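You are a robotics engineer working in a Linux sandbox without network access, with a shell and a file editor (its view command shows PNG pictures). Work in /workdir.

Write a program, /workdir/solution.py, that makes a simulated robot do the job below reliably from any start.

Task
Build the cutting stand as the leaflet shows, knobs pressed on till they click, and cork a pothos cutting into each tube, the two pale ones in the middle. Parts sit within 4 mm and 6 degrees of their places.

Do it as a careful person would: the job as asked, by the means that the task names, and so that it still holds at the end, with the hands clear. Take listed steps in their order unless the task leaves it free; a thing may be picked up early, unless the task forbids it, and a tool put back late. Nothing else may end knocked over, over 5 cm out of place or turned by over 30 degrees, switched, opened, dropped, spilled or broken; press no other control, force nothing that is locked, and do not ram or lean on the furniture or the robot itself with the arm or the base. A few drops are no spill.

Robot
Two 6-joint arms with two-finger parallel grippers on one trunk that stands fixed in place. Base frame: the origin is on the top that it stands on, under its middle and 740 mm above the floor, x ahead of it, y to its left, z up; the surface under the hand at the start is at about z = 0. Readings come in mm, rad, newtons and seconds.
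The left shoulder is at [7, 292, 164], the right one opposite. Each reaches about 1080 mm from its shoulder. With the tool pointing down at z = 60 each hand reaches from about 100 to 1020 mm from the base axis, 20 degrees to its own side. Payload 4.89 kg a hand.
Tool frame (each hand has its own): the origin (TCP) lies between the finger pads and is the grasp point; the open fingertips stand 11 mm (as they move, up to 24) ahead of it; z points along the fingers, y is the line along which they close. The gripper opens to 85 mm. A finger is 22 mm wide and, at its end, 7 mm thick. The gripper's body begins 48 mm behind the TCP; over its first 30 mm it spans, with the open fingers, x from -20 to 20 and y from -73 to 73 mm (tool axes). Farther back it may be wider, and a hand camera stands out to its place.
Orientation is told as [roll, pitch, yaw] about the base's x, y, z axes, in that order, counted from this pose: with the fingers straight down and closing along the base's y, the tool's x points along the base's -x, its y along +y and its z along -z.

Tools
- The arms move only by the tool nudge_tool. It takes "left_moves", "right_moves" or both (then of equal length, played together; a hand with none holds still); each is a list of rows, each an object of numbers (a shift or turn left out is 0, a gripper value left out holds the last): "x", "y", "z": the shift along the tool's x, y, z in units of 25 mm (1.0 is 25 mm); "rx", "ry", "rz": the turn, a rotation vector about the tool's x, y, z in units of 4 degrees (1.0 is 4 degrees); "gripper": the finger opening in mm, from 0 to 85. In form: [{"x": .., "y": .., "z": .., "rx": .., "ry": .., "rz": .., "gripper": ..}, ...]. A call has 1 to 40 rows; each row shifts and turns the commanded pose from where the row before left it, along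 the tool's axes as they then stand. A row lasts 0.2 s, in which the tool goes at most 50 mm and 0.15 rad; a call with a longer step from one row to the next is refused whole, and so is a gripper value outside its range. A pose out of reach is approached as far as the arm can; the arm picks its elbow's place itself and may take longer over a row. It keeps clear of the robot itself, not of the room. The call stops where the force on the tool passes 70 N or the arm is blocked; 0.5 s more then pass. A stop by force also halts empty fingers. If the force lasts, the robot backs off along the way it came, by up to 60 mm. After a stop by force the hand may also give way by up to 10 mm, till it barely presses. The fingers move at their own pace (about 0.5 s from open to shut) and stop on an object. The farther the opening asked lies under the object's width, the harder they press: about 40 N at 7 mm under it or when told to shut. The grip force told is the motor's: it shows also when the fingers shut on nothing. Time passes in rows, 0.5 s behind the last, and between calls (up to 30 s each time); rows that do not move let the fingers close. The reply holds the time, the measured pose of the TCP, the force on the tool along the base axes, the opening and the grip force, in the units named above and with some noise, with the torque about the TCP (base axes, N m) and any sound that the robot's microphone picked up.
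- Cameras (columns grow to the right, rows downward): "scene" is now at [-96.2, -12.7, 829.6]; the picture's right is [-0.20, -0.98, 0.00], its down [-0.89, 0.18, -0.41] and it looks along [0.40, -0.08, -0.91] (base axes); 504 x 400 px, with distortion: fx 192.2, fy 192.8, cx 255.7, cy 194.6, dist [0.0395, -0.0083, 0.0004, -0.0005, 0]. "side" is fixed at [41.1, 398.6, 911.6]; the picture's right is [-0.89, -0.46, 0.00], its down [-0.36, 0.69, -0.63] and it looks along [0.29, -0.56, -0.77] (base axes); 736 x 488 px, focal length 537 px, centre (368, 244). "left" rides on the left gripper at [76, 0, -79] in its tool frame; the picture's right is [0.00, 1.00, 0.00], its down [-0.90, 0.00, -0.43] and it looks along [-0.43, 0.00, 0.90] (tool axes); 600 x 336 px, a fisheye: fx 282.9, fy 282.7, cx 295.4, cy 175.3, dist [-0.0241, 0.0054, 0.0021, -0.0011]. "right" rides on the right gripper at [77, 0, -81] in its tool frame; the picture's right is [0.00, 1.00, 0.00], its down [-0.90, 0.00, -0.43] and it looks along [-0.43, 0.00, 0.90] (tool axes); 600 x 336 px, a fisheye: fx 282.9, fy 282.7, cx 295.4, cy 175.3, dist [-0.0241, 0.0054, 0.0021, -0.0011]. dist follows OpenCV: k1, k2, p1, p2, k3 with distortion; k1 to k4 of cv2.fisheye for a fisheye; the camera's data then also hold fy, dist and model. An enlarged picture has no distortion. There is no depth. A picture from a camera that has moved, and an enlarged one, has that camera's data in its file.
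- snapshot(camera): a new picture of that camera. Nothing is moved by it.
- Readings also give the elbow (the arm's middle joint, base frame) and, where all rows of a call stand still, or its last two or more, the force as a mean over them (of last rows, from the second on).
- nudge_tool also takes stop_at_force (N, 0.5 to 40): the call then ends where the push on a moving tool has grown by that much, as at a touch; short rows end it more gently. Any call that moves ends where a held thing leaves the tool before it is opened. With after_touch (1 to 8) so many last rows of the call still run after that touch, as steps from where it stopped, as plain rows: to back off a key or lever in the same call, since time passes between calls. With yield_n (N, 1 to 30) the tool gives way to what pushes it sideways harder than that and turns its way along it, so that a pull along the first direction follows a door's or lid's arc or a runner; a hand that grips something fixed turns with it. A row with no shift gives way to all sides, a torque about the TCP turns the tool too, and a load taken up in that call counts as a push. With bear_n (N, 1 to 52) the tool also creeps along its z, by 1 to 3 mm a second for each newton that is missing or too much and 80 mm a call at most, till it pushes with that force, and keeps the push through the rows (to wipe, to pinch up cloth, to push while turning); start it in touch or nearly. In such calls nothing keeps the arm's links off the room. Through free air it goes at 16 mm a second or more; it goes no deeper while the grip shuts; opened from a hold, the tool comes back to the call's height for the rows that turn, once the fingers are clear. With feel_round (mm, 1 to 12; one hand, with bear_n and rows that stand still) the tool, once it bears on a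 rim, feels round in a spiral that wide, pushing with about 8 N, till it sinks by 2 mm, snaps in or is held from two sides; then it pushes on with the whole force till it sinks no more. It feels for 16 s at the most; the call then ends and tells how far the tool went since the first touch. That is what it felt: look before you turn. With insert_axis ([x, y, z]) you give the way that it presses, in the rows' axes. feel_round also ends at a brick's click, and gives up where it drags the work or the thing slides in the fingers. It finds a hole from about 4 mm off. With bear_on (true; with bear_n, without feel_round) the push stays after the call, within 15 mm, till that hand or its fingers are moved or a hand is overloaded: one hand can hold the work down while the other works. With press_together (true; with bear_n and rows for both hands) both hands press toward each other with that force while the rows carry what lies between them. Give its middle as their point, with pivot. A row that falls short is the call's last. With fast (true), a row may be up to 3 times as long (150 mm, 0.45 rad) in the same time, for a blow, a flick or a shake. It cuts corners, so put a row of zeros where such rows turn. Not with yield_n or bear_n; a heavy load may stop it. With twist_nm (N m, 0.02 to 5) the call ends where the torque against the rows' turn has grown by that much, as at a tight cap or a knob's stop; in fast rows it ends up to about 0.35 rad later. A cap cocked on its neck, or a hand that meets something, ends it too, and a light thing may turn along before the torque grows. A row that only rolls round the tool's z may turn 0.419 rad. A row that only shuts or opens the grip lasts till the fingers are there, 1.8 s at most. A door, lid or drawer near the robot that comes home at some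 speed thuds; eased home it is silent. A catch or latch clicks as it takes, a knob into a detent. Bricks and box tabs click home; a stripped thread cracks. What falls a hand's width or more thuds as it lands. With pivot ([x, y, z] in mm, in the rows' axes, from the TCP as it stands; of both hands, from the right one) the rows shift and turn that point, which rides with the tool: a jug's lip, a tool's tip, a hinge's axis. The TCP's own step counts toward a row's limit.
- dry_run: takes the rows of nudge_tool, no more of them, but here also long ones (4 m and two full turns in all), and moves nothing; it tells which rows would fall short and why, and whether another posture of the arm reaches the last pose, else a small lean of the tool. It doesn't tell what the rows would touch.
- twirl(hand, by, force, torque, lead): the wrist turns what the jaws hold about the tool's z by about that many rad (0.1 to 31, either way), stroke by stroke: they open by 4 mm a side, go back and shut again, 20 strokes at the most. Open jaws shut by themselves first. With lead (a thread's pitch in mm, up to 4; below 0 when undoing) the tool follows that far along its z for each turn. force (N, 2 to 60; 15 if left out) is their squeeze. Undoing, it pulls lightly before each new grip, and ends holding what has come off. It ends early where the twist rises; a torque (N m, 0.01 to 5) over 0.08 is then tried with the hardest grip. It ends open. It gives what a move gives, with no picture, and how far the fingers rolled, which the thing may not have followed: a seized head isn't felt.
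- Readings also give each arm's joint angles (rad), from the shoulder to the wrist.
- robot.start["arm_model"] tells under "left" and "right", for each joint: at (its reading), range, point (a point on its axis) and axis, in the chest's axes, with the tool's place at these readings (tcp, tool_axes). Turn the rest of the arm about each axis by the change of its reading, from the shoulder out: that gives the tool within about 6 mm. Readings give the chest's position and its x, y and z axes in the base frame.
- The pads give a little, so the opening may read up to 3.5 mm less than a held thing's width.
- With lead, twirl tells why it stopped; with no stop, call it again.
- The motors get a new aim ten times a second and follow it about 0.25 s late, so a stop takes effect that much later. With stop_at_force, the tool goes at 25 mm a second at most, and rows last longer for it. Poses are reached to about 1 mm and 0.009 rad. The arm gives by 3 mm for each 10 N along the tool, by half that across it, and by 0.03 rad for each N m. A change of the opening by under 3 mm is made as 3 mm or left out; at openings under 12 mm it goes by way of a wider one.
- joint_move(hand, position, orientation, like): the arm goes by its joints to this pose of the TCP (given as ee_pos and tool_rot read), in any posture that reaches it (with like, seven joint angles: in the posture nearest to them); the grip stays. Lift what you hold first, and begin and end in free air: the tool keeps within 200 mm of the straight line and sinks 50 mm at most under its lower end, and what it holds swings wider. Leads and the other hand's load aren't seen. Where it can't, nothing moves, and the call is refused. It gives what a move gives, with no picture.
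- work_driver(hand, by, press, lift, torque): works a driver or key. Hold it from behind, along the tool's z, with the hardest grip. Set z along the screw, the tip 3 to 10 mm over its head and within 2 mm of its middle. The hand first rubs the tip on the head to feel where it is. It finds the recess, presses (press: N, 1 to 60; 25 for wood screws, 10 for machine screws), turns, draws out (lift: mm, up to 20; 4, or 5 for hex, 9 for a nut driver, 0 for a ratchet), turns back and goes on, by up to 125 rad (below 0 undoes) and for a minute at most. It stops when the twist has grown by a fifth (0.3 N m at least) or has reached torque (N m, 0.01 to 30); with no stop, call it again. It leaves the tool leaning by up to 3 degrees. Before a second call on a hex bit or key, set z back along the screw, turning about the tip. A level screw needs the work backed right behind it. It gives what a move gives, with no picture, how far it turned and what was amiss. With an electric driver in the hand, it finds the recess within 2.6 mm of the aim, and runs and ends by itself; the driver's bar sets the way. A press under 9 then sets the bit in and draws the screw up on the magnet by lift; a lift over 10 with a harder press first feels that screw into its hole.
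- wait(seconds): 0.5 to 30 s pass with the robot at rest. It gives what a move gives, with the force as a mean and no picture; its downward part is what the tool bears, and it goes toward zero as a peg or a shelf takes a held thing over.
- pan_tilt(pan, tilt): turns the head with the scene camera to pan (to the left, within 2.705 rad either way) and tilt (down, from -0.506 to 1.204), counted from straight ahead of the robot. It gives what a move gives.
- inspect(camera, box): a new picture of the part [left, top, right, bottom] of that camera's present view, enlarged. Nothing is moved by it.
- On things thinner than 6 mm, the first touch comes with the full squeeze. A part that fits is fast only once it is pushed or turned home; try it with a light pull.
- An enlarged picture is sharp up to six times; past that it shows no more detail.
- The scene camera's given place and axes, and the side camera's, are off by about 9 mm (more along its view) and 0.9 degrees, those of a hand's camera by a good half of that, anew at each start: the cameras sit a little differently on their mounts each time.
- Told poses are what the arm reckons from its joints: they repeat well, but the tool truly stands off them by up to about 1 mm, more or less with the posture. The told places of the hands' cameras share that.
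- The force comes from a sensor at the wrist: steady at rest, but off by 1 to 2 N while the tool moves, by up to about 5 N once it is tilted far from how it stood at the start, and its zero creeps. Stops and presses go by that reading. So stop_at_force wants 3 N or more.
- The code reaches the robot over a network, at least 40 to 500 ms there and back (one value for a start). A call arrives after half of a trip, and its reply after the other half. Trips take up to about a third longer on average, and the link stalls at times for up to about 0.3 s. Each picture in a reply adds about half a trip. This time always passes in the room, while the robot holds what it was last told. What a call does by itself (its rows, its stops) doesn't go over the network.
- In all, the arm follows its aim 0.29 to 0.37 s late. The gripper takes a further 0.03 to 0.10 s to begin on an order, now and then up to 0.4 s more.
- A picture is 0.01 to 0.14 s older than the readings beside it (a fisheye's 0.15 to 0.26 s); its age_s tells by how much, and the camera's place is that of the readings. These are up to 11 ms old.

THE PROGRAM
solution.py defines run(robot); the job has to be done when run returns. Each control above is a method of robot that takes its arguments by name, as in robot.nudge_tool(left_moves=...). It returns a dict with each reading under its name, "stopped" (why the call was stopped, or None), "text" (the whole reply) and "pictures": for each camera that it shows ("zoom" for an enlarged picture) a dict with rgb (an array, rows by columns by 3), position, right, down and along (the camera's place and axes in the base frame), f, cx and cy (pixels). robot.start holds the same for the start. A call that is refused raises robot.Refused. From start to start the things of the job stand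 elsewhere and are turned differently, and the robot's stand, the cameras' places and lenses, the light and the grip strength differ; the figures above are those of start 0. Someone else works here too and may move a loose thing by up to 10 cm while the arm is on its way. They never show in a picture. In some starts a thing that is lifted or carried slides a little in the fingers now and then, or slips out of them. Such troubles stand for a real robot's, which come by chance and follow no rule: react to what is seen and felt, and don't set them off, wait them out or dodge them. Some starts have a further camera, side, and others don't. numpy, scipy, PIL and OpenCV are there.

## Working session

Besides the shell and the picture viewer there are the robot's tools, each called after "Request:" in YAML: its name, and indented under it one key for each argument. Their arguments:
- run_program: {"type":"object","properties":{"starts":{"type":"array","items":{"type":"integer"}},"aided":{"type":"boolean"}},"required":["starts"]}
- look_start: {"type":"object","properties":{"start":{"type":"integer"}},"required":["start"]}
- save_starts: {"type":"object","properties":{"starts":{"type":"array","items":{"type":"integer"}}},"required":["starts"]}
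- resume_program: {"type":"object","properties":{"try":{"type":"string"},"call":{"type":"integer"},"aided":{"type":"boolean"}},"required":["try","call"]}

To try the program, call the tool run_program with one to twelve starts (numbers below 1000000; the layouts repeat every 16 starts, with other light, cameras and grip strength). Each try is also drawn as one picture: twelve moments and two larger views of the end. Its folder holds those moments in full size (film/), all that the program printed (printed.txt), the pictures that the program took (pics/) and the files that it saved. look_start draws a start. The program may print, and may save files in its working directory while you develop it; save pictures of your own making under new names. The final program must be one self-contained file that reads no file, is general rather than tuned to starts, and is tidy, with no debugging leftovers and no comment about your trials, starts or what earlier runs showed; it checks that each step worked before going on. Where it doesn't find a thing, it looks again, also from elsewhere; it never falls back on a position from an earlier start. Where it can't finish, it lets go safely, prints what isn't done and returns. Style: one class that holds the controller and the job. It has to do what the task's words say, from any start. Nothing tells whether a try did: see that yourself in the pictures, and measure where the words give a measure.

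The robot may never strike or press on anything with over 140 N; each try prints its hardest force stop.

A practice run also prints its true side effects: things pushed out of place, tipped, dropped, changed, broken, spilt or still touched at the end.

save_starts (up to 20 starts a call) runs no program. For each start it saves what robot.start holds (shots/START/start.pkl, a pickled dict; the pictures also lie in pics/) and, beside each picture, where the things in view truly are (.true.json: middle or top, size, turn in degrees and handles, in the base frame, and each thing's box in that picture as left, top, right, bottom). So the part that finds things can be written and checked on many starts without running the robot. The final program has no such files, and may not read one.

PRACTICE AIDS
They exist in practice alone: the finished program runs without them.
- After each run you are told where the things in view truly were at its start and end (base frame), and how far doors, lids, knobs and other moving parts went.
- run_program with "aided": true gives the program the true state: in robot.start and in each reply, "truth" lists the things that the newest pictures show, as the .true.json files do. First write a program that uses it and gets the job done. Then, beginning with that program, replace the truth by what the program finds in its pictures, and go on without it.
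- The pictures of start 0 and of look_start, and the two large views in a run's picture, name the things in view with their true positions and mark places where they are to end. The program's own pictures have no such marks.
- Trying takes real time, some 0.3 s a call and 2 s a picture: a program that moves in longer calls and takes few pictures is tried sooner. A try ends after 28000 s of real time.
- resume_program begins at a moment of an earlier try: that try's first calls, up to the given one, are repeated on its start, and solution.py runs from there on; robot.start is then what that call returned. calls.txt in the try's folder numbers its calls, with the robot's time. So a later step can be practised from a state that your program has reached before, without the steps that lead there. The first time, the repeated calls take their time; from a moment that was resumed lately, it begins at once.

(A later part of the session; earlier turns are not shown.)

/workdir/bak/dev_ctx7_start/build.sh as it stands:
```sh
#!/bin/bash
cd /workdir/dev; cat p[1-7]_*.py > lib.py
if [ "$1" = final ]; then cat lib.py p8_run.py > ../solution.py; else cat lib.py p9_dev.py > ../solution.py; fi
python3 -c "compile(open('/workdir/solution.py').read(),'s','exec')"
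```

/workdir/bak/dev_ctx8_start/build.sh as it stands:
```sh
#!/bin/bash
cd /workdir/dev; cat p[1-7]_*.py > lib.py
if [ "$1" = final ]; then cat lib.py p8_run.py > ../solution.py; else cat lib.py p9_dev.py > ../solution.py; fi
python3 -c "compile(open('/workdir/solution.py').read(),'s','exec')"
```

```bash
cd /workdir && sed -n '84,96p;188,219p' dev/p4_find.py; sed -n '/^def stem_marks/,/^def [a-z_]*(/p' dev/p2_vision.py | head -30; cat dev/script_chaos.py; grep -h -B1 -A6 FORGET runs/067_start13[23]/log.txt | grep -v -E 'heights|corked' | cut -c1-170 | head -30
```

```text
def directions(count):
    """Unit vectors spread evenly over the sphere."""
    z = 1 - (2 * np.arange(count) + 1) / count
    a = np.arange(count) * np.pi * (3 - np.sqrt(5))
    return np.column_stack([np.sqrt(1 - z * z) * np.cos(a), np.sqrt(1 - z * z) * np.sin(a), z])


def read(volume, corner, spacing, points):
    """The values of a grid of cubes at these points."""
    cells = np.clip(np.round((points - corner) / spacing).astype(int), 0, np.array(volume.shape) - 1)
    return volume[cells[..., 0], cells[..., 1], cells[..., 2]]


def cutting_matches(views, area, top=125):
    """Poses where a cork has a thin green stem on one side and leaves on the other, as (score, pose), best first."""
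    wider = [(low - 90, high + 90) for low, high in area]
    levels, corner = np.arange(0, top + 90, CELL), np.array([wider[0][0], wider[1][0], 0])

    def volume(name):
        """How well each cube has the colour in all views, in per cent."""
        layers = (tint_at(views, name, ground(wider, z)) for z in levels)
        return np.stack([np.int8(100 * value ** 2 * count / (count + 0.5) * (count > 1) + 0.5) for value, count in layers], 2)

    green, cork = volume("stem"), ndimage.uniform_filter(volume("cork"), 5)
    leafy = ndimage.maximum_filter(ndimage.uniform_filter(green, 3), 7)
    thin = ndimage.maximum_filter(np.minimum(green // 2, green - ndimage.uniform_filter(green, 5)), 2)
    likely = (cork > 29) & (ndimage.maximum_filter(green, 21) > 30)
    likely[1::2] = likely[:, 1::2] = likely[:, :, 1::2] = likely[:, :, :2] = likely[:, :, levels > top] = False
    ways, found = directions(1500), []
    for middle in corner + CELL * np.argwhere(likely):
        way = ways[middle[2] - 90 * ways[:, 2] > -6]
        stem = read(thin, corner, CELL, middle - way[:, None] * np.arange(24, 86, 6)[:, None]).mean(1) / 50
        leaves = read(leafy, corner, CELL, middle + way[:, None] * np.arange(30, 76, 15)[:, None]).mean(1) / 100
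        score = np.maximum(stem, 0) * (0.3 + leaves) * read(cork, corner, CELL, middle[None]) / 100
        found.append((float(score.max()), pose(middle - 3 * way[score.argmax()], axes_along(way[score.argmax()]))))
    return distinct(CORK, [match for match in found if match[0] > 0.02])


def leafiness(T, views):
    """How surely there is green where the cutting's leaves should be."""
    rings = np.stack([lathe((z, 0), (z, 7), (z, 14), (z, 21), sides=12) for z in (48, 62)])
    value, count = tint_at(views, "green", carry(T, rings))
    return float(np.mean((value * (count > 0)).max(1))) if count.any() else 0.5


def stem_marks(T, view, reach):
    """Searches the picture across a cutting's stem for its green middle line; gives what edge_marks gives."""
    local = np.outer(np.linspace(-19, -82, 22), Z)
    (uv, seen), depth = sighted(view, carry(T, local)), project(view, carry(T, local[10]))[1]
    normal, scale = unit(uv[-1] - uv[0])[::-1] * (1, -1), view.f / max(depth, 20)
    span, side = int(np.clip((reach + 2) * scale, 3, 60)), int(np.clip(5 * scale, 4, 30))
    steps = np.arange(-span - side, span + side + 1)
    lines = uv[:, None] + steps[:, None] * normal
    keep = seen & sample(view.seen, lines[:, side:-side:2]).all(1) & (np.linalg.norm(uv[-1] - uv[0]) > 15 * scale)
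    green = ndimage.gaussian_filter1d(tint(view, "green", lines[keep]), max(scale, 0.7), axis=1)
    ridge = green[:, side:-side] - np.maximum(green[:, :-2 * side], green[:, 2 * side:])
    best = np.argmax(ridge * np.exp(-0.3 * (steps[side:-side] / span) ** 2), axis=1)
    rows, near = np.arange(len(best))[:, None], best[:, None] + np.arange(2 * side + 1)
    weights = green[rows, near] ** 2 + 1e-9
    offset = np.sum(weights * steps[near], 1) / weights.sum(1)
    return SimpleNamespace(view=view, local=local[keep], normals=np.tile(normal, (len(best), 1)),
                           found=uv[keep] + offset[:, None] * normal, weight=ramp(ridge[rows[:, 0], best], 0.1, 0.4))


def glass_ridge(T, view, heights, reach):
job=restore('/workdir/runs/029_start5/ck_s0.pkl',lambda n:Rec(robot,n))
chaos(job,dict(upright=[None,0.9],rail=[0.3],knob=[0.5,None,0.8],tube=[0.5,None,0.8,None,0.3],cutting=[None,0.7]))
go_on(job,1)
  examine knob 11 (332.6 -266.5 11.5|z -0.50 0.86 0.00|yaw 120.2) 0.13 [ 16.3 138.7]
  FORGET knob 11 [ 327. -256.    0.]
  discover knob [(0.45, '(316.2 -229.9 0.0|z 0.00 0.00 1.00|yaw 0.0)'), (0.18, '(312.2 -212.4 28.0|z 0.00 0.00 1.00|yaw -0.0)')]
  examine cutting 15 (359.5 -281.0 20.1|z -0.46 0.88 0.12|yaw -62.7) 0.79 [0.5 0.1]
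  * holder 0  (353.9 -242.4 0.0|z 0.00 0.00 1.00|yaw -0.2) 
  * rack 1  (351.8 347.1 0.0|z 0.00 0.00 1.00|yaw 178.1) 
  * plinth 2  (346.1 52.0 0.0|z 0.00 0.00 1.00|yaw 86.4) 
  * rail 7  (230.3 9.4 0.0|z 0.00 0.00 1.00|yaw 90.7) 
--
  examine knob 16 (316.2 -229.9 -0.0|z 0.00 0.00 1.00|yaw 0.0) 0.0 [0. 0.]
  FORGET knob 16 [ 316. -230.    0.]
  discover knob []
  search knob [ 326. -304.   18.]
  discover knob []
  search knob [ 181. -188.   18.]
  discover knob [(0.18, '(104.4 10.4 0.0|z 0.00 0.00 1.00|yaw 0.0)'), (0.08, '(143.1 -30.4 28.0|z 0.00 0.00 1.00|yaw 0.0)')]
  search knob [ 580. -149.   18.]
--
   #390 r 1 {} [444.5, -393.4, 30.3] F [0.6, -0.5, -0.9] w 35.7 0.1 
  FORGET cutting 12 [ 458. -396.    0.]
  search cutting [ 462. -391.   18.]
  discover cutting [(0.96, '(439.9 -383.9 12.9|z 0.26 -0.96 0.11|yaw 15.2)')]
   #399 l 1 {} [295.3, 395.1, 578.7] F [1.0, 0.1, -0.8] w 13.2 0.2 
   #401 l 8 {'stop_at_force': 4} [357.2, 5.4, 179.3] F [0.1, 0.0, 1.4] w 13.2 0.2 stopped in row 8 (left hand): FORCE
  touch 0.0
  examine cutting 29 (440.0 -384.3 13.4|z 0.26 -0.96 0.10|yaw 105.4) 0.92 [0.7 0.2]
```

```bash
cd /workdir && ls dev && wc -l dev/p*.py && cat dev/build.sh && cat dev/script.py
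```

```text
audit.py
build.sh
cand.py
chk.sh
data.py
dbg.py
dropmap.py
ed.py
exp_base.py
fake.py
fmont.py
hist.py
hold.py
lg.sh
lib.py
lint.py
meas.py
mon.sh
mont.py
o1.txt
o2.txt
off.py
offl.py
old
p1_geom.py
p2_vision.py
p3_parts.py
p4_find.py
p5_motion.py
p6_look.py
p7_job.py
p8_run.py
p9_dev.py
pics.py
prep.py
script.py
script_chaos.py
script_full.py
sim.py
simall.sh
sl.sh
strip.py
survey_run.py
t1.py
t2.py
t3.py
trk.py
turned.py
vt.py
world.py
worlds.pkl
   350 dev/p1_geom.py
   358 dev/p2_vision.py
   215 dev/p3_parts.py
   305 dev/p4_find.py
   214 dev/p5_motion.py
   315 dev/p6_look.py
   659 dev/p7_job.py
     4 dev/p8_run.py
    78 dev/p9_dev.py
     6 dev/pics.py
    14 dev/prep.py
  2518 total
#!/bin/bash
cd /workdir/dev; cat p[1-7]_*.py > lib.py
if [ "$1" = final ]; then cat lib.py p8_run.py > /tmp/all.py; python3 strip.py /tmp/all.py ../solution.py; else cat lib.py p9_dev.py > ../solution.py; fi
python3 -c "compile(open('/workdir/solution.py').read(),'s','exec')"
CuttingStand(Rec(robot,0)).work()
```

```bash
cd /workdir && cat dev/p7_job.py
```

```text
    # ------------------------------------------------------------ planning

    def ease(self, hand, poses, way, without, spare=0.0):
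        """How well the open hand comes to each pose along its fingers, up to 2; far below zero if it doesn't."""
        pads, body = np.vstack([pad_balls(way.opening), pad_balls(way.width)]), hand_balls(way.opening)
        blocks, top = self.obstacles_for(hand, [*without, "top"]), self.blocks["top"]
        alive, room = np.flatnonzero(gap(placed_balls(poses, pads), pads[:, 3], top) > 1), np.full(len(poses), -9.0)
        tips = rest = np.full(len(alive), 1e3)
        for back in (0, 22, APPROACH):
            T = poses[alive] @ pose(-back * Z)
            tips = np.minimum(tips, gap(placed_balls(T, pads), pads[:, 3], blocks))
            rest = np.minimum(rest, self.room_at(hand, T, body, blocks + top))
            free = (tips > 0.5 + spare / 2) & (rest > 1.5 + spare)
            alive, tips, rest = alive[free], tips[free], rest[free]
        stretch = 1 - ramp(joints_for(self.arms[hand], poses[alive])[0][:, 2], 0.3, 0.9)
        room[alive] = np.minimum(tips, 6) / 6 + np.minimum(rest, 24) / 24 - stretch
        for side, failed in self.failures:
            room -= (side == hand) * np.exp(-np.linalg.norm((poses - failed)[:, :3] * (3, 3, 3, 0.05), axis=(1, 2)))
        return room

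    def put_ease(self, hand, thing, held, way, places, height, spare=0.0):
        """The tool poses that let the held thing down to these places from this height, and the ease of each."""
        puts = places @ np.linalg.inv(held)
        without = [thing.name] + [tube.name for tube in self.all_of("tube") if tube.on is self.plinth
                                  and np.linalg.norm(tube.T[:2, 3] - places[0, :2, 3]) < 5]
        room = self.ease(hand, puts, way, without, spare)
        free = np.flatnonzero(room > -5)
        over = self.room_at(hand, shifted(puts[free], height * Z), hand_balls(way.width), self.obstacles_for(hand, without))
        room[free[over < 3 + spare]] = -9
        return puts, room

    def seat_ease(self, hand, thing, way, seat):
        """How well the hand, holding the thing in this way, sets it into the seat."""
        places, height = self.plinth.T @ seat @ thing.kind.rolls, thing.kind.entry + HOVER
        return self.put_ease(hand, thing, np.linalg.inv(way.poses[0]), way, places, height, 1.5)[1].max() if way.seats else -9

    def take_ease(self, hand, thing, way, places):
        """How well the hand takes the thing from each of these places, by the steepest pose of this way."""
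        takes = places[:, None] @ way.poses
        return self.ease(hand, takes[np.arange(len(places)), takes[:, :, 2, 2].argmin(1)], way, [thing.name])

    def outlook(self, thing, places):
        """How well the thing could later be taken from each of these places, by a grasp that serves to seat it."""
        seats = [seat for sort, seat, shade in STEPS if (sort, shade) == (thing.sort, thing.shade)]
        seat, best = min(seats, key=lambda seat: self.fitted(thing.sort, seat) is not None), np.full(len(places), -4.0)
        rest, self.rest = self.rest, dict(FOLDED)
        self.blocks["stand"] = [block(self.plinth.T @ pose(70 * Z), (175, 23, 70))] * (thing.sort == "cutting")
        for hand in HANDS:
            ways = [(self.seat_ease(hand, thing, way, seat) - way.cost, way)
                    for way in thing.kind.grasps if way.seats and way.cost < 1.25]
            for score, way in sorted(ways, key=lambda pair: -pair[0])[:None if thing.sort in ("knob", "tube") else 4]:
                best = np.maximum(best, score + self.take_ease(hand, thing, way, places))
        self.rest, self.blocks["stand"] = rest, []
        return best

    def openness(self, thing, places):
        """How easy the thing would be to take at each of these places; where it couldn't be, how much room is round it."""
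        blocks = self.obstacles([thing.name, "top"]) + [b for hand in HANDS for b in self.arm_blocks(hand, self.rest[hand])]
        room = gap(placed_balls(places, thing.kind.balls[[0]] if thing.sort == "cutting" else thing.kind.balls).mean(1)[:, None]
                   + COLUMN[:, :3], COLUMN[:, 3], blocks)
        narrow = [way for way in thing.kind.grasps if way.opening < way.width + 10]
        scores = [self.take_ease(hand, thing, way, places) - way.cost for hand in HANDS for way in narrow[2::3]]
        return np.minimum(room, 20) / 25 + np.maximum(np.max(scores, 0), -2)

    def best_takes(self, thing, frame, ways, hands, without):
        """For each hand and each of the ways, told in this frame, of taking the thing: the best tool pose, if any."""
        options = []
        for hand, way in itertools.product(hands, ways):
            takes = frame @ way.poses
            scores = self.ease(hand, takes, way, without) - way.cost - 0.3 * (1 + takes[:, 2, 2])
            if thing.sort == "cutting" and without:
                balls = np.vstack([pad_balls(way.opening), hand_balls(way.opening)])
                scores += np.minimum(gap(placed_balls(takes, balls), balls[:, 3], self.blocks[thing.name][-1:]), 0) / 20
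            take = takes[scores.argmax()]
            options.append(SimpleNamespace(hand=hand, way=way, score=scores.max(), take=take, held=np.linalg.inv(take) @ thing.T,
                                           rest=dict(self.rest)))
        return [option for option in options if option.score > -4]

    def passes(self, thing, option, shifts):
        """Whether the hand can move from the option's pose through these shifts."""
        balls = np.vstack([pad_balls(option.way.width), hand_balls(option.way.width)])
        riders = [rider.name for rider in self.things if rider.on is thing]
        blocks = self.obstacles_for(option.hand, [thing.name, "top", *riders])
        return self.room_at(option.hand, track(option.take, shifts), balls, blocks).min() > 0

    def brushing(self, thing, poses):
        """How much the thing would brush its neighbours on its way through these poses."""
        riders = [rider.name for rider in self.things if rider.on is thing]
        at = placed_balls(poses, thing.kind.balls).reshape(-1, 1, 3)
        room = gap(at, np.zeros(1), self.obstacles([thing.name, "top", *riders])).reshape(len(poses), -1)
        depth = np.maximum(thing.kind.balls[:, 3] - room, 0)
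        return np.maximum(depth - depth[0], 0).max(0).sum() / 15

    def way_out(self, thing, option):
        """Shifts that lift the thing from among its neighbours or out of its hole, and what they cost."""
        if thing.on:
            ways = [[(60 if thing.on is self.rack else thing.kind.entry + 18) * thing.T[:3, 2]]]
        else:
            slides = [far * aside + 3 * Z for far in (25, 55, 95) for aside in level_ways(thing.T, 45)]
            ways = [[60 * Z]] + [[slide, slide + 60 * Z] for slide in slides]
        best = (None, 9.0)
        for shifts in ways:
            if best[1] > 0.2 and self.passes(thing, option, shifts):
                cost = 0 if thing.on else self.brushing(thing, track(thing.T, shifts))
                best = min(best, (shifts, cost + (len(shifts) - 1) * np.linalg.norm(shifts[0]) / 150), key=lambda way: way[1])
        return best

    def best_rest(self, thing, planner, enough):
        """The planner's best plan for the thing, with the other arm at rest in one posture or, if that isn't enough, another."""
        best = None
        for self.rest in self.rests_for(thing.T[:3, 3]):
            best = max(filter(None, (best, planner())), key=lambda plan: plan.score, default=None)
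            if best and best.score > enough:
                break
        return best

    def plan(self, thing, seat=None, hands=HANDS):
        """The best grasp by which a hand takes the thing and, if a seat is given, sets it there; None if there is none."""
        return self.best_rest(thing, lambda: self.best_grasp(thing, seat, hands), 0.5)

    def best_grasp(self, thing, seat, hands):
        options = self.best_takes(thing, thing.T, thing.kind.grasps, hands, [thing.name])
        for option in options * (seat is not None):
            option.score += self.seat_ease(option.hand, thing, option.way, seat)
        options = sorted((option for option in options if option.score > -4), key=lambda option: -option.score)[:6]
        for option in options:
            option.lift, cost = self.way_out(thing, option)
            option.score -= cost
        return max((option for option in options if option.lift), key=lambda option: option.score, default=None)

    def best_push(self, thing):
        """The best push by shut fingers that takes the thing toward the open; None if there is none."""
        if thing.sort == "cutting":
            levers = carry(thing.T, np.array([(8, 65), (25, 65), (-22, 65), (-45, 65), (75, -30)])[..., None] * Z)
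        else:
            levers = [(aim, None) for aim in self.marks_of(thing)[1:4]]
        tries = [(aim, way, far, pushed(thing.T, aim, pivot, far * way))
                 for (aim, pivot), way, far in itertools.product(levers, level_ways(thing.T, 30), (25, 50, 80))
                 if thing.sort != "cutting" or unit(thing.T[:3, 3] - aim) @ way > -0.3
                 or abs((aim - thing.T[:3, 3]) @ thing.T[:3, 2]) < 10]
        gains = self.openness(thing, np.stack([path[-1] for *_, path in tries]))
        gains -= [far / 100 + 0.5 * self.brushing(thing, path) for _, _, far, path in tries]
        best, takes = SimpleNamespace(score=-9, hand=None), {}
        for gain, (aim, way, far, path) in sorted(zip(gains, tries), key=lambda pair: -pair[0]):
            if gain + 1 > best.score and (key := (*aim, *way)) not in takes:
                takes[key] = self.best_takes(thing, pose(aim, axes_along(Z, way)), [PUSHES], HANDS, [])
            for option in takes[key] if gain + 1 > best.score else ():
                slide = (far + (aim - carry(option.take, fingertip(PUSHES.width) * Z)) @ way - 18) * way
                if gain + option.score > best.score and self.passes(thing, option, [slide]):
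                    best = SimpleNamespace(**{**vars(option), "score": gain + option.score, "lift": [slide], "end": path[-1]})
        return best if best.hand else None

    def plan_shove(self, slides):
        """The best grasp for sliding the holder by one of these shifts, each given with its gain; None if there is none."""
        holder, best = self.holder, SimpleNamespace(score=-np.inf, hand=None)
        options = self.best_takes(holder, holder.T, holder.kind.grasps, HANDS, [holder.name])
        for gain, slide in slides:
            gain -= self.brushing(holder, track(holder.T, [slide])) / 2
            for option in options:
                if gain + option.score > best.score and self.passes(holder, option, [slide]):
                    best = SimpleNamespace(**{**vars(option), "score": gain + option.score, "lift": [slide]})
        return best if best.hand else None

    def helpful_slides(self, thing):
        """The shifts of the holder that would leave more room to take the thing, as (gain, shift)."""
        holder, home, slides = self.holder, self.holder.T, []
        solid = self.obstacles([holder.name, "top", *(cutting.name for cutting in self.all_of("cutting"))])
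        for slide in [0 * X] + [home[:3, :3] @ (far * aside) for far in (35, 65, 100, 140) for aside in level_ways(home, 30)]:
            swept = placed_balls(track(home, [slide])[1:], holder.kind.balls)
            near_home = np.linalg.norm(self.holder_shift + slide) < 150
            if not slides or near_home and gap(swept, holder.kind.balls[:, 3], solid).min() > 4:
                self.note(holder, shifted(home, slide))
                slides.append((self.openness(thing, thing.T[None])[0] - np.linalg.norm(slide) / 100, slide))
        self.note(holder, home)
        return [(gain, slide) for gain, slide in slides if gain > slides[0][0] + 0.7]

    def free_spots(self, thing, near):
        """Level poses on the top at which the thing could rest clear of all else, the best first, and how good they are."""
        spots = ground(((120, 620), (-470, 330)))[::10, ::10].reshape(-1, 3)
        spots = np.stack([flat_pose(*spot, yaw) for spot in spots for yaw in range(0, 360, 45)])
        blocks = self.obstacles([thing.name, "top"]) + [block(self.plinth.T, (200, 60, 100))]
        blocks += [rod(arm.base * (1, 1, 0), arm.base, 170) for arm in self.arms.values()]
        balls, places = thing.kind.balls[::len(thing.kind.balls) // 12 + 1], spots @ thing.kind.rests[0]
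        room = gap(placed_balls(places, balls), balls[:, 3], blocks)
        room = np.minimum(room, 50) + 0.5 * np.minimum(gap(places[:, None, :3, 3], np.zeros(1), blocks), 100) - 1e3 * (room < 8)
        waiting = [b for sort in ("upright", "rail", "knob", "cutting")
                   for part in self.unfitted(sort) for b in self.blocks[part.name]]
        merit = room / 40 + np.minimum(gap(placed_balls(places, balls), balls[:, 3], waiting), 60) / 15
        merit -= np.linalg.norm(places[:, :3, 3] - near, axis=1) / 500
        order = np.argsort(-merit)[:min(400, np.sum(merit > -5))]
        return spots[order], merit[order]

    # ------------------------------------------------------------ taking and setting down

    def in_place(self, thing, view):
        """Whether a last view from just before the grasp still shows the thing where it was."""
        if thing.sort == "cutting":
            body = carry(thing.T, np.outer(np.linspace(3 if thing.on else -80, 14, 32), Z))
            colour = np.maximum(*(tint_at([view], name, body)[0] for name in ("cork", "stem")))
            share = np.mean(colour[sighted(view, body)[1]].tolist() + [1])
        else:
            subject = thing.on if thing.sort == "tube" else thing
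            share = abs(fit(subject.kind.shape, subject.T, [view], ON_TOP, (3, 2), firmness=30.0)[1]) if subject else 1
        log('  in place', round(share, 2))
        return share > (0.3 if thing.sort in ("knob", "holder") or thing.tries > 3 else 0.6)

    def reach_for(self, thing, plan):
        """Brings the open fingers round the thing. Returns whether they got there without meeting anything."""
        hand, self.rest, self.examined = plan.hand, plan.rest, None
        log('  reach', thing.name, hand, 'w', plan.way.width, plan.way.opening, 'tilt', round(angle_between(plan.held[:3, 2], -Z)), fmt(plan.take), 'score', round(plan.score, 2), np.round(plan.lift[0]))
        thing.tries += 1
        self.failures.append((hand, plan.take))
        if not self.travel(hand, plan.take @ pose(-APPROACH * Z), plan.way.opening):
            log('  no way to the grasp')
            return False
        if not self.in_place(thing, self.shoot(hand, [thing.name, *([thing.on.name] if thing.on else [])])):
            return False
        met = self.slide(hand, plan.take, 25, stop_at_force=5 if thing.sort == "cutting" else 10)
        if "leant on" in self.state["text"]:
            self.bumps[hand].append(joints_for(self.arms[hand], plan.take[None])[0][0])
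< truncated lines 222-398 >
...linth, or None."""
        height, places = thing.kind.entry + HOVER, seat @ thing.kind.rolls
        puts, room = self.put_ease(hand, thing, thing.held, way, self.plinth.T @ places, height, -1.5)
        turning = np.abs(joints_for(self.arms[hand], shifted(puts, height * Z))[0] - self.joints(hand)).sum(1)
        if not np.any(room > -5): log('  no put')
        for best in np.argsort(0.2 * np.sqrt(turning) - room)[:min(3, np.sum(room > -5))]:
            if len(self.load[hand]) and self.bring(hand, thing, shifted(puts[best], height * Z)):
                return places[best]
        return None

    def let_down(self, hand, thing, put, feel):
        """Lowers the held thing till the tool is at put; it may feel round on a rim. Returns whether it is home."""
        soft = thing.sort == "cutting"
        self.park(other(hand))
        for above in (8, 4):
            self.slide(hand, shifted(put, (thing.kind.entry + above) * Z), 40, stop_at_force=8)
            if above > 4:
                log('  bias', np.round((self.tool(hand) - self.aim[hand])[:3, 3], 1))
                self.aim[hand][:3, 3] = self.tool(hand)[:3, 3]
        for _ in range(3):
            down = self.aim[hand][2, 3] - put[2, 3] + (1.5 if soft else 9)
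            met = self.slide(hand, shifted(self.aim[hand], -down * Z), 10 if down < 40 else 25, stop_at_force=4 if soft else 8)
            short = self.tool(hand)[2, 3] - put[2, 3]
            log('  left to go', round(short, 1), np.round((self.tool(hand) - put)[:2, 3], 1))
            if short < {"cutting": 12.5, "knob": 7, "tube": 11}.get(thing.sort, 3.5):
                return bool(met) or soft
            if not (feel and self.holds(hand)):
                break
            self.send(hand, [self.aim[hand]] * 2, bear_n=10, feel_round=5, insert_axis=(-self.aim[hand][2, :3]).tolist())
            if self.tool(hand)[2, 3] - put[2, 3] > short - 2:
                break
        return False

    def insert(self, hand, thing, way, seat):
        """Sets the held thing into its seat on the plinth and lets go; if it doesn't go home, it is laid aside."""
        hold_known, stand_known, misses = thing.sort != "cutting", False, 0
        for _ in range(7):
            place = self.hover(hand, thing, way, seat) if misses < 3 else None
            if place is None:
                break
            view = self.shoot(hand)
            log('  HOLD', thing.name, self.robot.n, np.round(thing.held[:3].ravel(), 4).tolist())
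            if not self.track_stand([view], thing.sort in ("upright", "rail")) and not stand_known:
                self.find_stand(other(hand), thing)
                stand_known = True
                continue
            moved = 0 if hold_known else self.see_hold(hand, thing, view)
            put = self.plinth.T @ place @ np.linalg.inv(thing.held)
            if moved is None and thing.sort == "cutting" and thing.tries < 4:
                self.failures.append((hand, put))
                misses += 1
                continue
            if moved and moved > 6:
                continue
            # An upright that sits askew in the fingers would tip over while it is felt round: it is looked at first.
            feel = thing.sort != "cutting" and (thing.sort != "upright" or misses > 0)
            if self.let_down(hand, thing, put, feel) or not self.holds(hand):
                self.note(thing, self.plinth.T @ place, self.plinth)
                self.release(hand, way.opening)
                break
            self.slide(hand, shifted(self.aim[hand], (put[2, 3] + thing.kind.entry + HOVER - self.aim[hand][2, 3]) * Z), 40)
            if self.still_held(hand, thing):
                self.failures.append((hand, put))
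                self.find_stand(other(hand), thing)
            hold_known, stand_known, misses = thing.sort == "knob", True, misses + 1
        if len(self.load[hand]):
            self.set_down(hand, thing, way)

    def press(self, hand, point, opening, force=0):
        """Presses down on the point with the fingertips. Returns how much higher it was met; None if out of reach."""
        poses = np.stack([pose(point, turn(Z, yaw) @ FINGERS_DOWN) @ pose(-fingertip(opening) * Z) for yaw in ALL_ROUND])
        room = self.room_at(hand, shifted(poses, 3 * Z), hand_balls(opening), self.obstacles_for(hand))
        best = np.argmax(np.minimum(room, 20) - np.abs(joints_for(self.arms[hand], poses)[0] - self.joints(hand)).sum(1))
        if room[best] < 3 or not self.travel(hand, shifted(poses[best], 30 * Z), opening):
            return None
        self.slide(hand, shifted(poses[best], -6 * Z), 25, stop_at_force=4)
        met = self.tool(hand)[2, 3] - poses[best][2, 3]
        log('  touch', round(met, 1))
        if force and -4 < met < 12:
            self.slide(hand, shifted(poses[best], -22 * Z), 10, stop_at_force=force)
            self.slide(hand, shifted(poses[best], 6 * Z), 25)
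            self.slide(hand, shifted(poses[best], -6 * Z), 15, stop_at_force=4)
            met = self.tool(hand)[2, 3] - poses[best][2, 3]
            log('  pressed', round(met, 1))
        self.slide(hand, shifted(poses[best], 40 * Z), 80)
        return met

    def looks_seated(self, thing, views):
        """Whether the views show the thing in its seat; a single view of a cork tells that only if it is from the side."""
        if thing.sort == "cutting":
            T, share = fit_corked(thing.T, views)
            share *= len(views) > 1 or angle_between(thing.T[:3, 3] - views[0].told[:3, 3], -Z) > 65
        else:
            T, share = fit(thing.kind.shape, thing.T, views, FREE, (5, 3, 2), firmness=5.0)
        log('  seated', thing.name, len(views), round(share, 2), np.round(twist_between(thing.T, T) * (1, 1, 1, 57, 57, 57), 1))
        return share > (0.5 if len(views) < 2 else 0.3) and apart(T, thing.T)[0] < 3.5

    def seated(self, hand, thing):
        """Whether the thing sits in its seat: a knob is pressed and felt, a tube is felt, the rest are looked at."""
        if thing.sort in ("knob", "tube"):
            top, opening, force = (22.5, 3, 40) if thing.sort == "knob" else (145, 13, 0)
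            met = self.press(hand, carry(thing.T, top * Z), opening, force)
            if thing.sort == "knob" and self.clicks < sum(knob.on is self.plinth for knob in self.all_of("knob")):
                log('  no click')
                met = self.press(hand, carry(thing.T, top * Z), opening, force)
            return met is None or abs(met) < 2.5
        views = [self.shoot(hand, [thing.name])]
        return self.looks_seated(thing, views) or self.looks_seated(thing, self.look_at(hand, thing, 3, views))

    # ------------------------------------------------------------ the job

    def best_plan(self, things, seat=None):
        """Chooses among the things, looks closely at the chosen one and plans its grasp. Gives both."""
        plans = [(thing, self.plan(thing, seat)) for thing in things]
        thing, plan = max(plans, key=lambda pair: (pair[1].score if pair[1] else -9) - 0.3 * pair[0].tries)
        self.rest = plan.rest if plan else self.rests_for(thing.T[:3, 3])[0]
        if thing is self.examined:
            return thing, plan
        hand = plan.hand if plan else nearer_hand(thing.T[:3, 3])
        if not self.examine(hand, thing):
            return None, None
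        plan = self.plan(thing, seat, [hand])
        return thing, plan if plan and plan.score > 1 + (seat is not None) else self.plan(thing, seat)

    def cuttings_near(self, blocks, distance):
        """The loose cuttings that lie over these blocks or within this distance of them."""
        balls = KINDS["cutting"].balls
        return [cutting for cutting in self.unfitted("cutting") if not cutting.on and gap(
            carry(cutting.T, balls[:, :3]) - np.outer((0, 20, 40), Z)[:, None], balls[:, 3], blocks).min() < distance]

    def move_aside(self, things):
        """Lays one of the things on a free part of the top; if it is hard to take, makes room or pushes it into the open."""
        thing, plan = self.best_plan(things)
        log('ASIDE', thing and thing.name, plan and round(plan.score, 2))
        if thing is None:
            return
        if not (thing.on or plan and plan.score > -0.5):
            # What lies partly on the holder's foot would ride along with it.
            at = carry(np.linalg.inv(self.holder.T) @ thing.T, thing.kind.balls[:, :3])
            beside = (np.abs(at[:, :2]) - (150, 35)).max(1).min()
            if (beside > 0 or thing.tries > 4) and beside < 70 and self.holder.tries < 4:
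                if self.shove(self.helpful_slides(thing)):
                    return
        if plan and (thing.on or plan.score > -0.5 or thing.tries % 2 == 0):
            if self.pick(thing, plan):
                self.set_down(plan.hand, thing, plan.way)
        elif thing.on:
            thing.tries += 1
        else:
            self.push(thing)

    def hindering(self, thing, seat):
        """The other loose cuttings that make the thing harder to take, or to set into the seat if one is given."""
        def score(without):
            kept = {cutting.name: self.blocks.pop(cutting.name) for cutting in without}
            plan = self.plan(thing, seat)
            self.blocks.update(kept)
            return plan.score if plan else -9

        places = self.blocks[thing.name] + self.blocks[self.plinth.name] * (seat is not None)
        near = [cutting for cutting in self.cuttings_near(places, 90) if cutting is not thing and cutting.tries < 4]
        free = score(near) if near else 0
        if free < -8:
            return [cutting for cutting in self.cuttings_near(self.blocks[thing.name], 20)
                    if cutting is not thing and cutting.tries < 4]
        return [cutting for cutting in near if score([c for c in near if c is not cutting]) < free - 0.7]

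    def make_way(self, thing, seat=None):
        """Helps a thing that can't go straight to its seat: it is laid aside, or a cutting that hinders it."""
        self.move_aside(self.hindering(thing, seat) + [thing] * (thing.sort == "cutting") or [thing])

    def fitted(self, sort, seat):
        """The thing of this sort that is known to sit in this seat, or None."""
        return next((thing for thing in self.all_of(sort) if thing.on is self.plinth
                     and np.linalg.norm((thing.T - self.plinth.T @ seat)[:3, 3]) < 10), None)

    def install(self, sort, seat, shade):
        """Does one step of the leaflet. Returns whether it is done."""
        hand, tried = nearer_hand(carry(self.plinth.T, seat[:3, 3])), False
        for turns in range(16):
            self.recover()
            thing = self.fitted(sort, seat)
            if thing and self.seated(hand, thing):
                return True
            if thing:
                self.examined = None
                self.examine(hand, thing)
                continue
            if turns > 13 or not self.search(sort, lambda: self.fitted(sort, seat) or self.unfitted(sort, shade)):
                break
            if tried and sort == "cutting" and not self.install("tube", shifted(seat, -145 * Z), None):
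                break
            things, tried = sorted(self.unfitted(sort, shade), key=lambda thing: thing.on is self.rack), False
            stuck = [thing for thing in things if thing.on and thing.on.sort == "tube"]
            thing, plan = self.best_plan(things[:1] if sort == "tube" else stuck or things, seat)
            if thing is None or thing.on is self.plinth:
                continue
            if not (plan and (plan.score > 0.5 or thing.tries or sort != "cutting")):
                self.make_way(thing, seat)
            elif self.pick(thing, plan):
                hand, tried = plan.hand, True
                self.insert(hand, thing, plan.way, seat)
        return False

    def take_stock(self):
        """Finds all the parts."""
        self.survey()
        for thing in self.all_of("knob", "cutting"):
            if not thing.sure and not thing.on:
                self.examine(nearer_hand(thing.T[:3, 3]), thing)
        self.search("cutting", lambda: len(self.all_of("cutting")) == 4, 8)
        self.blocks["unseen"] = []

    def clear_parts(self):
        """Takes the cuttings off the parts that they lie on."""
        for _ in range(10):
            self.recover()
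            parts = [b for thing in self.all_of("plinth", "rail", "upright", "knob") for b in self.blocks[thing.name]]
            lying = self.cuttings_near(parts, 5)
            if not lying and len(self.all_of("upright", "knob")) < 4:
                lying = [cutting for cutting in self.unfitted("cutting") if cutting.T[2, 3] > 24 and not cutting.on]
            lying = [cutting for cutting in lying if cutting.tries < 4]
            if lying:
                self.make_way(max(lying, key=lambda cutting: cutting.T[2, 3] - 5 * cutting.tries))

    def check_cuttings(self, steps):
        """Looks the cuttings over and corks any again that isn't home. Gives the steps that stay undone."""
        corks = np.array([carry(self.plinth.T @ seat, 8 * Z) for _, seat, _ in steps])
        views = self.look(nearer_hand(corks[0]), corks, 3, 260, [cutting.name for cutting in self.all_of("cutting")])
        home = [(step, self.fitted(*step[:2])) for step in steps]
        doubtful = [step for step, cutting in home if not (cutting and self.looks_seated(cutting, views))]
        return [step for step in doubtful if not self.install(*step)]

    def put_holder_back(self):
        """Slides the holder back to where it stood, if it was slid aside."""
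        self.rest = dict(FOLDED)
        for _ in range(4):
            if np.linalg.norm(self.holder_shift) > 20:
                self.shove([(share, -share * self.holder_shift) for share in (1, 0.8, 0.5)])

    def work(self):
        """Does the whole job, leaves both hands empty and clear, and prints what isn't done."""
        undone = list(STEPS)
        try:
            self.take_stock()
            listing(self); checkpoint(self, 'stock')
            self.clear_parts()
            checkpoint(self, 'clear')
            while undone and (log('STEP', 13 - len(undone)) or self.install(*undone[0]) or undone[0][0] == "cutting"):
                undone.pop(0)
                checkpoint(self, f's{12 - len(undone)}')
            self.put_holder_back()
            undone = undone or self.check_cuttings(STEPS[-4:])
        except (self.robot.Refused, ArithmeticError, LookupError, ValueError) as trouble:
            print("The job was broken off:", trouble)
        for hand in HANDS:
            if len(self.load[hand]):
                self.let_go(hand, min(self.width(hand) + 15, 85))
        for hand in HANDS:
            self.park(hand)
        for sort, seat, shade in undone:
            print(f"Not done: the {shade + ' ' if shade else ''}{sort}, {seat[0, 3]:.0f} mm from the plinth's middle.")
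```

```bash
cd /workdir && sed -n 220,402p dev/p7_job.py
```

```text
        if "leant on" in self.state["text"]:
            self.bumps[hand].append(joints_for(self.arms[hand], plan.take[None])[0][0])
        elif not met:
            return True
        self.release(hand, plan.way.opening)
        return False

    def pick(self, thing, plan):
        """Takes the thing by the planned grasp and lifts it. Returns whether the hand holds it."""
        hand, way = plan.hand, plan.way
        if not self.reach_for(thing, plan):
            return False
        reached = self.tool(hand)
        if thing.sort == "cutting":
            self.pinch(hand, way.width, min(1.1 + 0.1 * thing.tries, 1.6))
        else:
            self.grip(hand, way.width - thing.kind.closing)
        if not self.holds(hand) or abs(self.width(hand) - way.width + 1) > (9 if thing.sort == "cutting" else 4):
            log('  grasp failed')
            self.release(hand, way.opening)
            if thing.sort == "tube" and thing.tries > 1:
                self.forget(thing, thing.T[:3, 3])
            return False
        self.failures.pop()
        tool = self.tool(hand) if apart(self.tool(hand), reached)[0] < 3 else reached
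        off = twist_between(plan.held, np.linalg.inv(tool) @ thing.T)
        self.note_hold(hand, thing, twisted(plan.held, off * (1, 0, 1, 0, 1, 0)))
        origin = thing.T
        self.note(thing, None)
        for shift in plan.lift:
            self.slide(hand, shifted(plan.take, shift), 70)
            if not self.still_held(hand, thing, origin):
                return False
        return True

    def shove(self, slides):
        """Slides the holder by the best of these shifts, or first clears its way. Returns whether either was tried."""
        plan, holder = self.plan_shove(slides), self.holder
        log('SHOVE', len(slides), plan and round(plan.score, 2), plan and np.round(plan.lift[0]))
        if plan is None:
            return False
        ahead = self.cuttings_near([b for T in track(holder.T, plan.lift)[1::2] for b in boxes(HOLDER, T)], -3)
        ahead = [cutting for cutting in ahead if cutting.tries < 2 and (take := self.plan(cutting)) and take.score > 0]
        if ahead:
            self.move_aside(ahead)
            return True
        if not self.reach_for(holder, plan):
            self.follow(plan.hand, holder)
            return True
        before = holder.T
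        self.grip(plan.hand, plan.way.width - holder.kind.closing)
        if self.holds(plan.hand):
            self.failures.pop()
            self.slide(plan.hand, shifted(plan.take, plan.lift[0]), 25, stop_at_force=10)
            self.note(holder, shifted(before, (self.tool(plan.hand) - plan.take)[:3, 3] * (1, 1, 0)))
        self.release(plan.hand, plan.way.opening)
        self.follow(plan.hand, holder)
        self.holder_shift += (holder.T - before)[:3, 3]
        return True

    def push(self, thing):
        """Pushes a thing that can't be taken toward the open."""
        plan = self.best_rest(thing, lambda: self.best_push(thing), 0.5)
        log('RAKE', thing.name, plan and round(plan.score, 2), plan and np.round(plan.lift[0]), plan and np.round(carry(np.linalg.inv(thing.T) @ plan.take, 24 * Z)))
        if plan is None:
            thing.tries += 2
            if thing.tries > 5:
                self.forget(thing, thing.T[:3, 3])
        elif self.reach_for(thing, plan):
            self.slide(plan.hand, shifted(plan.take, plan.lift[0]), 20, stop_at_force=4)
            share = apart(self.tool(plan.hand), plan.take)[0] / np.linalg.norm(plan.lift[0])
            self.note(thing, between(thing.T, plan.end, [share])[0])
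            self.release(plan.hand, plan.way.opening)

    def note_hold(self, hand, thing, held):
        thing.held = held
        self.load[hand] = np.column_stack([carry(held, thing.kind.balls[:, :3]), thing.kind.balls[:, 3]])

    def still_held(self, hand, thing, origin=None):
        """Whether the thing is still in the fingers; if not, it is taken to be back at its origin, or lost below them."""
        if len(self.load[hand]) and not self.holds(hand):
            if origin is None:
                self.forget(thing, self.tool(hand)[:3, 3] * (1, 1, 0))
            else:
                log('  SLIP', thing.name)
                self.note(thing, origin)
            self.load[hand], above = np.zeros((0, 4)), shifted(self.aim[hand], 50 * Z)
            if self.room_at(hand, above[None], hand_balls(self.width(hand)), self.obstacles_for(hand)) > 5:
                self.slide(hand, above, 80)
        return len(self.load[hand]) > 0

    def bring(self, hand, thing, goal):
        """Carries the held thing till the tool is at the goal. Returns whether it got there, still holding it."""
        arrived = self.travel(hand, goal)
        if not arrived: log('  not brought', self.state['stopped'], np.round(apart(goal, self.tool(hand))))
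        return self.still_held(hand, thing) and arrived

    def release(self, hand, opening):
        """Opens the fingers, wider if they still press on something, and draws them back."""
        self.grip(hand, opening)
        if self.state[hand + "_finger_force"] > 1:
            self.grip(hand, min(self.width(hand) + 8, 85))
        self.load[hand] = np.zeros((0, 4))
        self.slide(hand, self.aim[hand] @ pose(-APPROACH * Z), 80)

    def see_hold(self, hand, thing, own):
        """Lets the other hand look at the held thing from the side, and notes how it sits in the fingers.

        Returns by how much that moves its lower end; None if the views don't tell.
        """
        rest, tool, before = self.rest[hand], self.tool(hand), thing.held
        self.rest[hand], thing.T = self.joints(hand), tool @ before
        veil(own, self.screens())
        views = self.look_at(other(hand), thing, 3, [own])
        middle, fits = carry(thing.T, 8 * Z) if thing.sort == "cutting" else carry(tool, 14 * Z), []
        for degrees in (0, -14, 14, -28, 28, -44, 44, -60, 60, -78, 78):
            T = pose(middle, turn(tool[:3, 1], degrees)) @ pose(-middle) @ thing.T
            if thing.sort in ("cutting", "tube"):
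                fits.append((fit_stem if thing.sort == "cutting" else fit_tube)(T, views))
            else:
                fits.append(fit(thing.kind.shape, T, views, FREE, (10, 6, 3, 2), firmness=2.0))
        T, share = max(fits, key=lambda found: found[1] - apart(found[0], thing.T)[1] / 500)
        log('  see hold', len(views), round(share, 2), np.round(twist_between(before, np.linalg.inv(tool) @ T) * (1, 1, 1, 57, 57, 57), 1), [(round(s, 2), round(apart(F, thing.T)[1])) for F, s in fits])
        self.rest[hand], thing.T = rest, None
        if len(views) < 2 or share < (0.35 if thing.sort == "cutting" else 0.5):
            return None
        self.note_hold(hand, thing, np.linalg.inv(tool) @ T)
        end = thing.kind.balls[:, 2].min() * Z
        return np.linalg.norm(carry(thing.held, end) - carry(before, end))

    def set_down(self, hand, thing, way):
        """Lays the held thing on a free part of the top; failing that, on what lies below it."""
        spots, merit = self.free_spots(thing, self.tool(hand)[:3, 3] * (0.5, 0.3, 0) + 150 * X)
        grasp = np.linalg.inv(thing.held)
        lies = [T for rest in thing.kind.rests for T in sorted(rest @ thing.kind.rolls, key=lambda T: (T @ grasp)[2, 2])[:2]]
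        places = (spots[:, None] @ np.stack(lies)).reshape(-1, 4, 4)
        merit = np.tile(np.repeat(merit, len(lies)) + self.outlook(thing, places), 3)
        places = np.concatenate([shifted(places, above * Z) for above in (0, 8, 22)])
        puts, room = self.put_ease(hand, thing, thing.held, way, places, 45)
        merit += room - 2 * puts[:, 2, 2] - places[:, 2, 3] / 10 - 99 * (room < -5)
        merit -= 0.05 * np.abs(joints_for(self.arms[hand], puts)[0] - self.joints(hand)).sum(1)
        for best in np.argsort(-merit)[:min(20, np.sum(room > -5)):4]:
            if len(self.load[hand]) and self.bring(hand, thing, shifted(puts[best], 45 * Z)):
                self.slide(hand, shifted(puts[best], -2 * Z), 25, stop_at_force=4)
                self.note(thing, places[best])
                self.release(hand, way.opening)
                log('  set down', thing.name, fmt(thing.T))
        if len(self.load[hand]):
            self.let_go(hand, way.opening)
            self.forget(thing, self.tool(hand)[:3, 3] * (1, 1, 0))

    def let_go(self, hand, opening):
        """Lowers what the hand holds till it touches, and opens the fingers."""
        self.slide(hand, shifted(self.aim[hand], -self.aim[hand][2, 3] * Z), 25, stop_at_force=4)
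        self.release(hand, opening)

    # ------------------------------------------------------------ fitting

    def track_stand(self, views, correct):
        """Whether the views agree with the stand's place, judged by the rail once that is on; they may also correct it."""
        guide = self.fitted(*STEPS[2][:2]) or self.plinth
        held = [b for hand in HANDS for b in ball_blocks(self.tool(hand), self.load[hand], 4)]
        for view in views:
            veil(view, self.screens([guide.name]) + held)
        reaches, firmness = ((8, 5, 3, 2), 2.0) if len(views) > 1 else ((4, 2, 2), 100.0)
        T, share = fit(guide.kind.shape, guide.T, views, ON_TOP, reaches, firmness=firmness)
        log('  track', guide.name, len(views), round(share, 2), np.round(twist_between(guide.T, T)[[0, 1, 5]] * (1, 1, 57.3), 2))
        if share > 0.5 and correct:
            self.note(self.plinth, T @ np.linalg.inv(guide.T) @ self.plinth.T)
        return share < 0 or share > 0.3 and apart(T, guide.T)[0] < 2

    def find_stand(self, hand, thing):
        """Finds the stand anew. The uprights may lean in their slots, so for a knob it is the rail's place that counts."""
        self.follow(hand, self.plinth)
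        if thing.sort == "knob" and len(views := self.look_at(hand, self.fitted(*STEPS[2][:2]), 3)) > 1:
            self.track_stand(views, True)

    def hover(self, hand, thing, way, seat):
        """Brings the held thing over its seat. Gives the pose that it is to have on the plinth, or None."""
        height, places = thing.kind.entry + HOVER, seat @ thing.kind.rolls
        puts, room = self.put_ease(hand, thing, thing.held, way, self.plinth.T @ places, height, -1.5)
        turning = np.abs(joints_for(self.arms[hand], shifted(puts, height * Z))[0] - self.joints(hand)).sum(1)
        if not np.any(room > -5): log('  no put')
```

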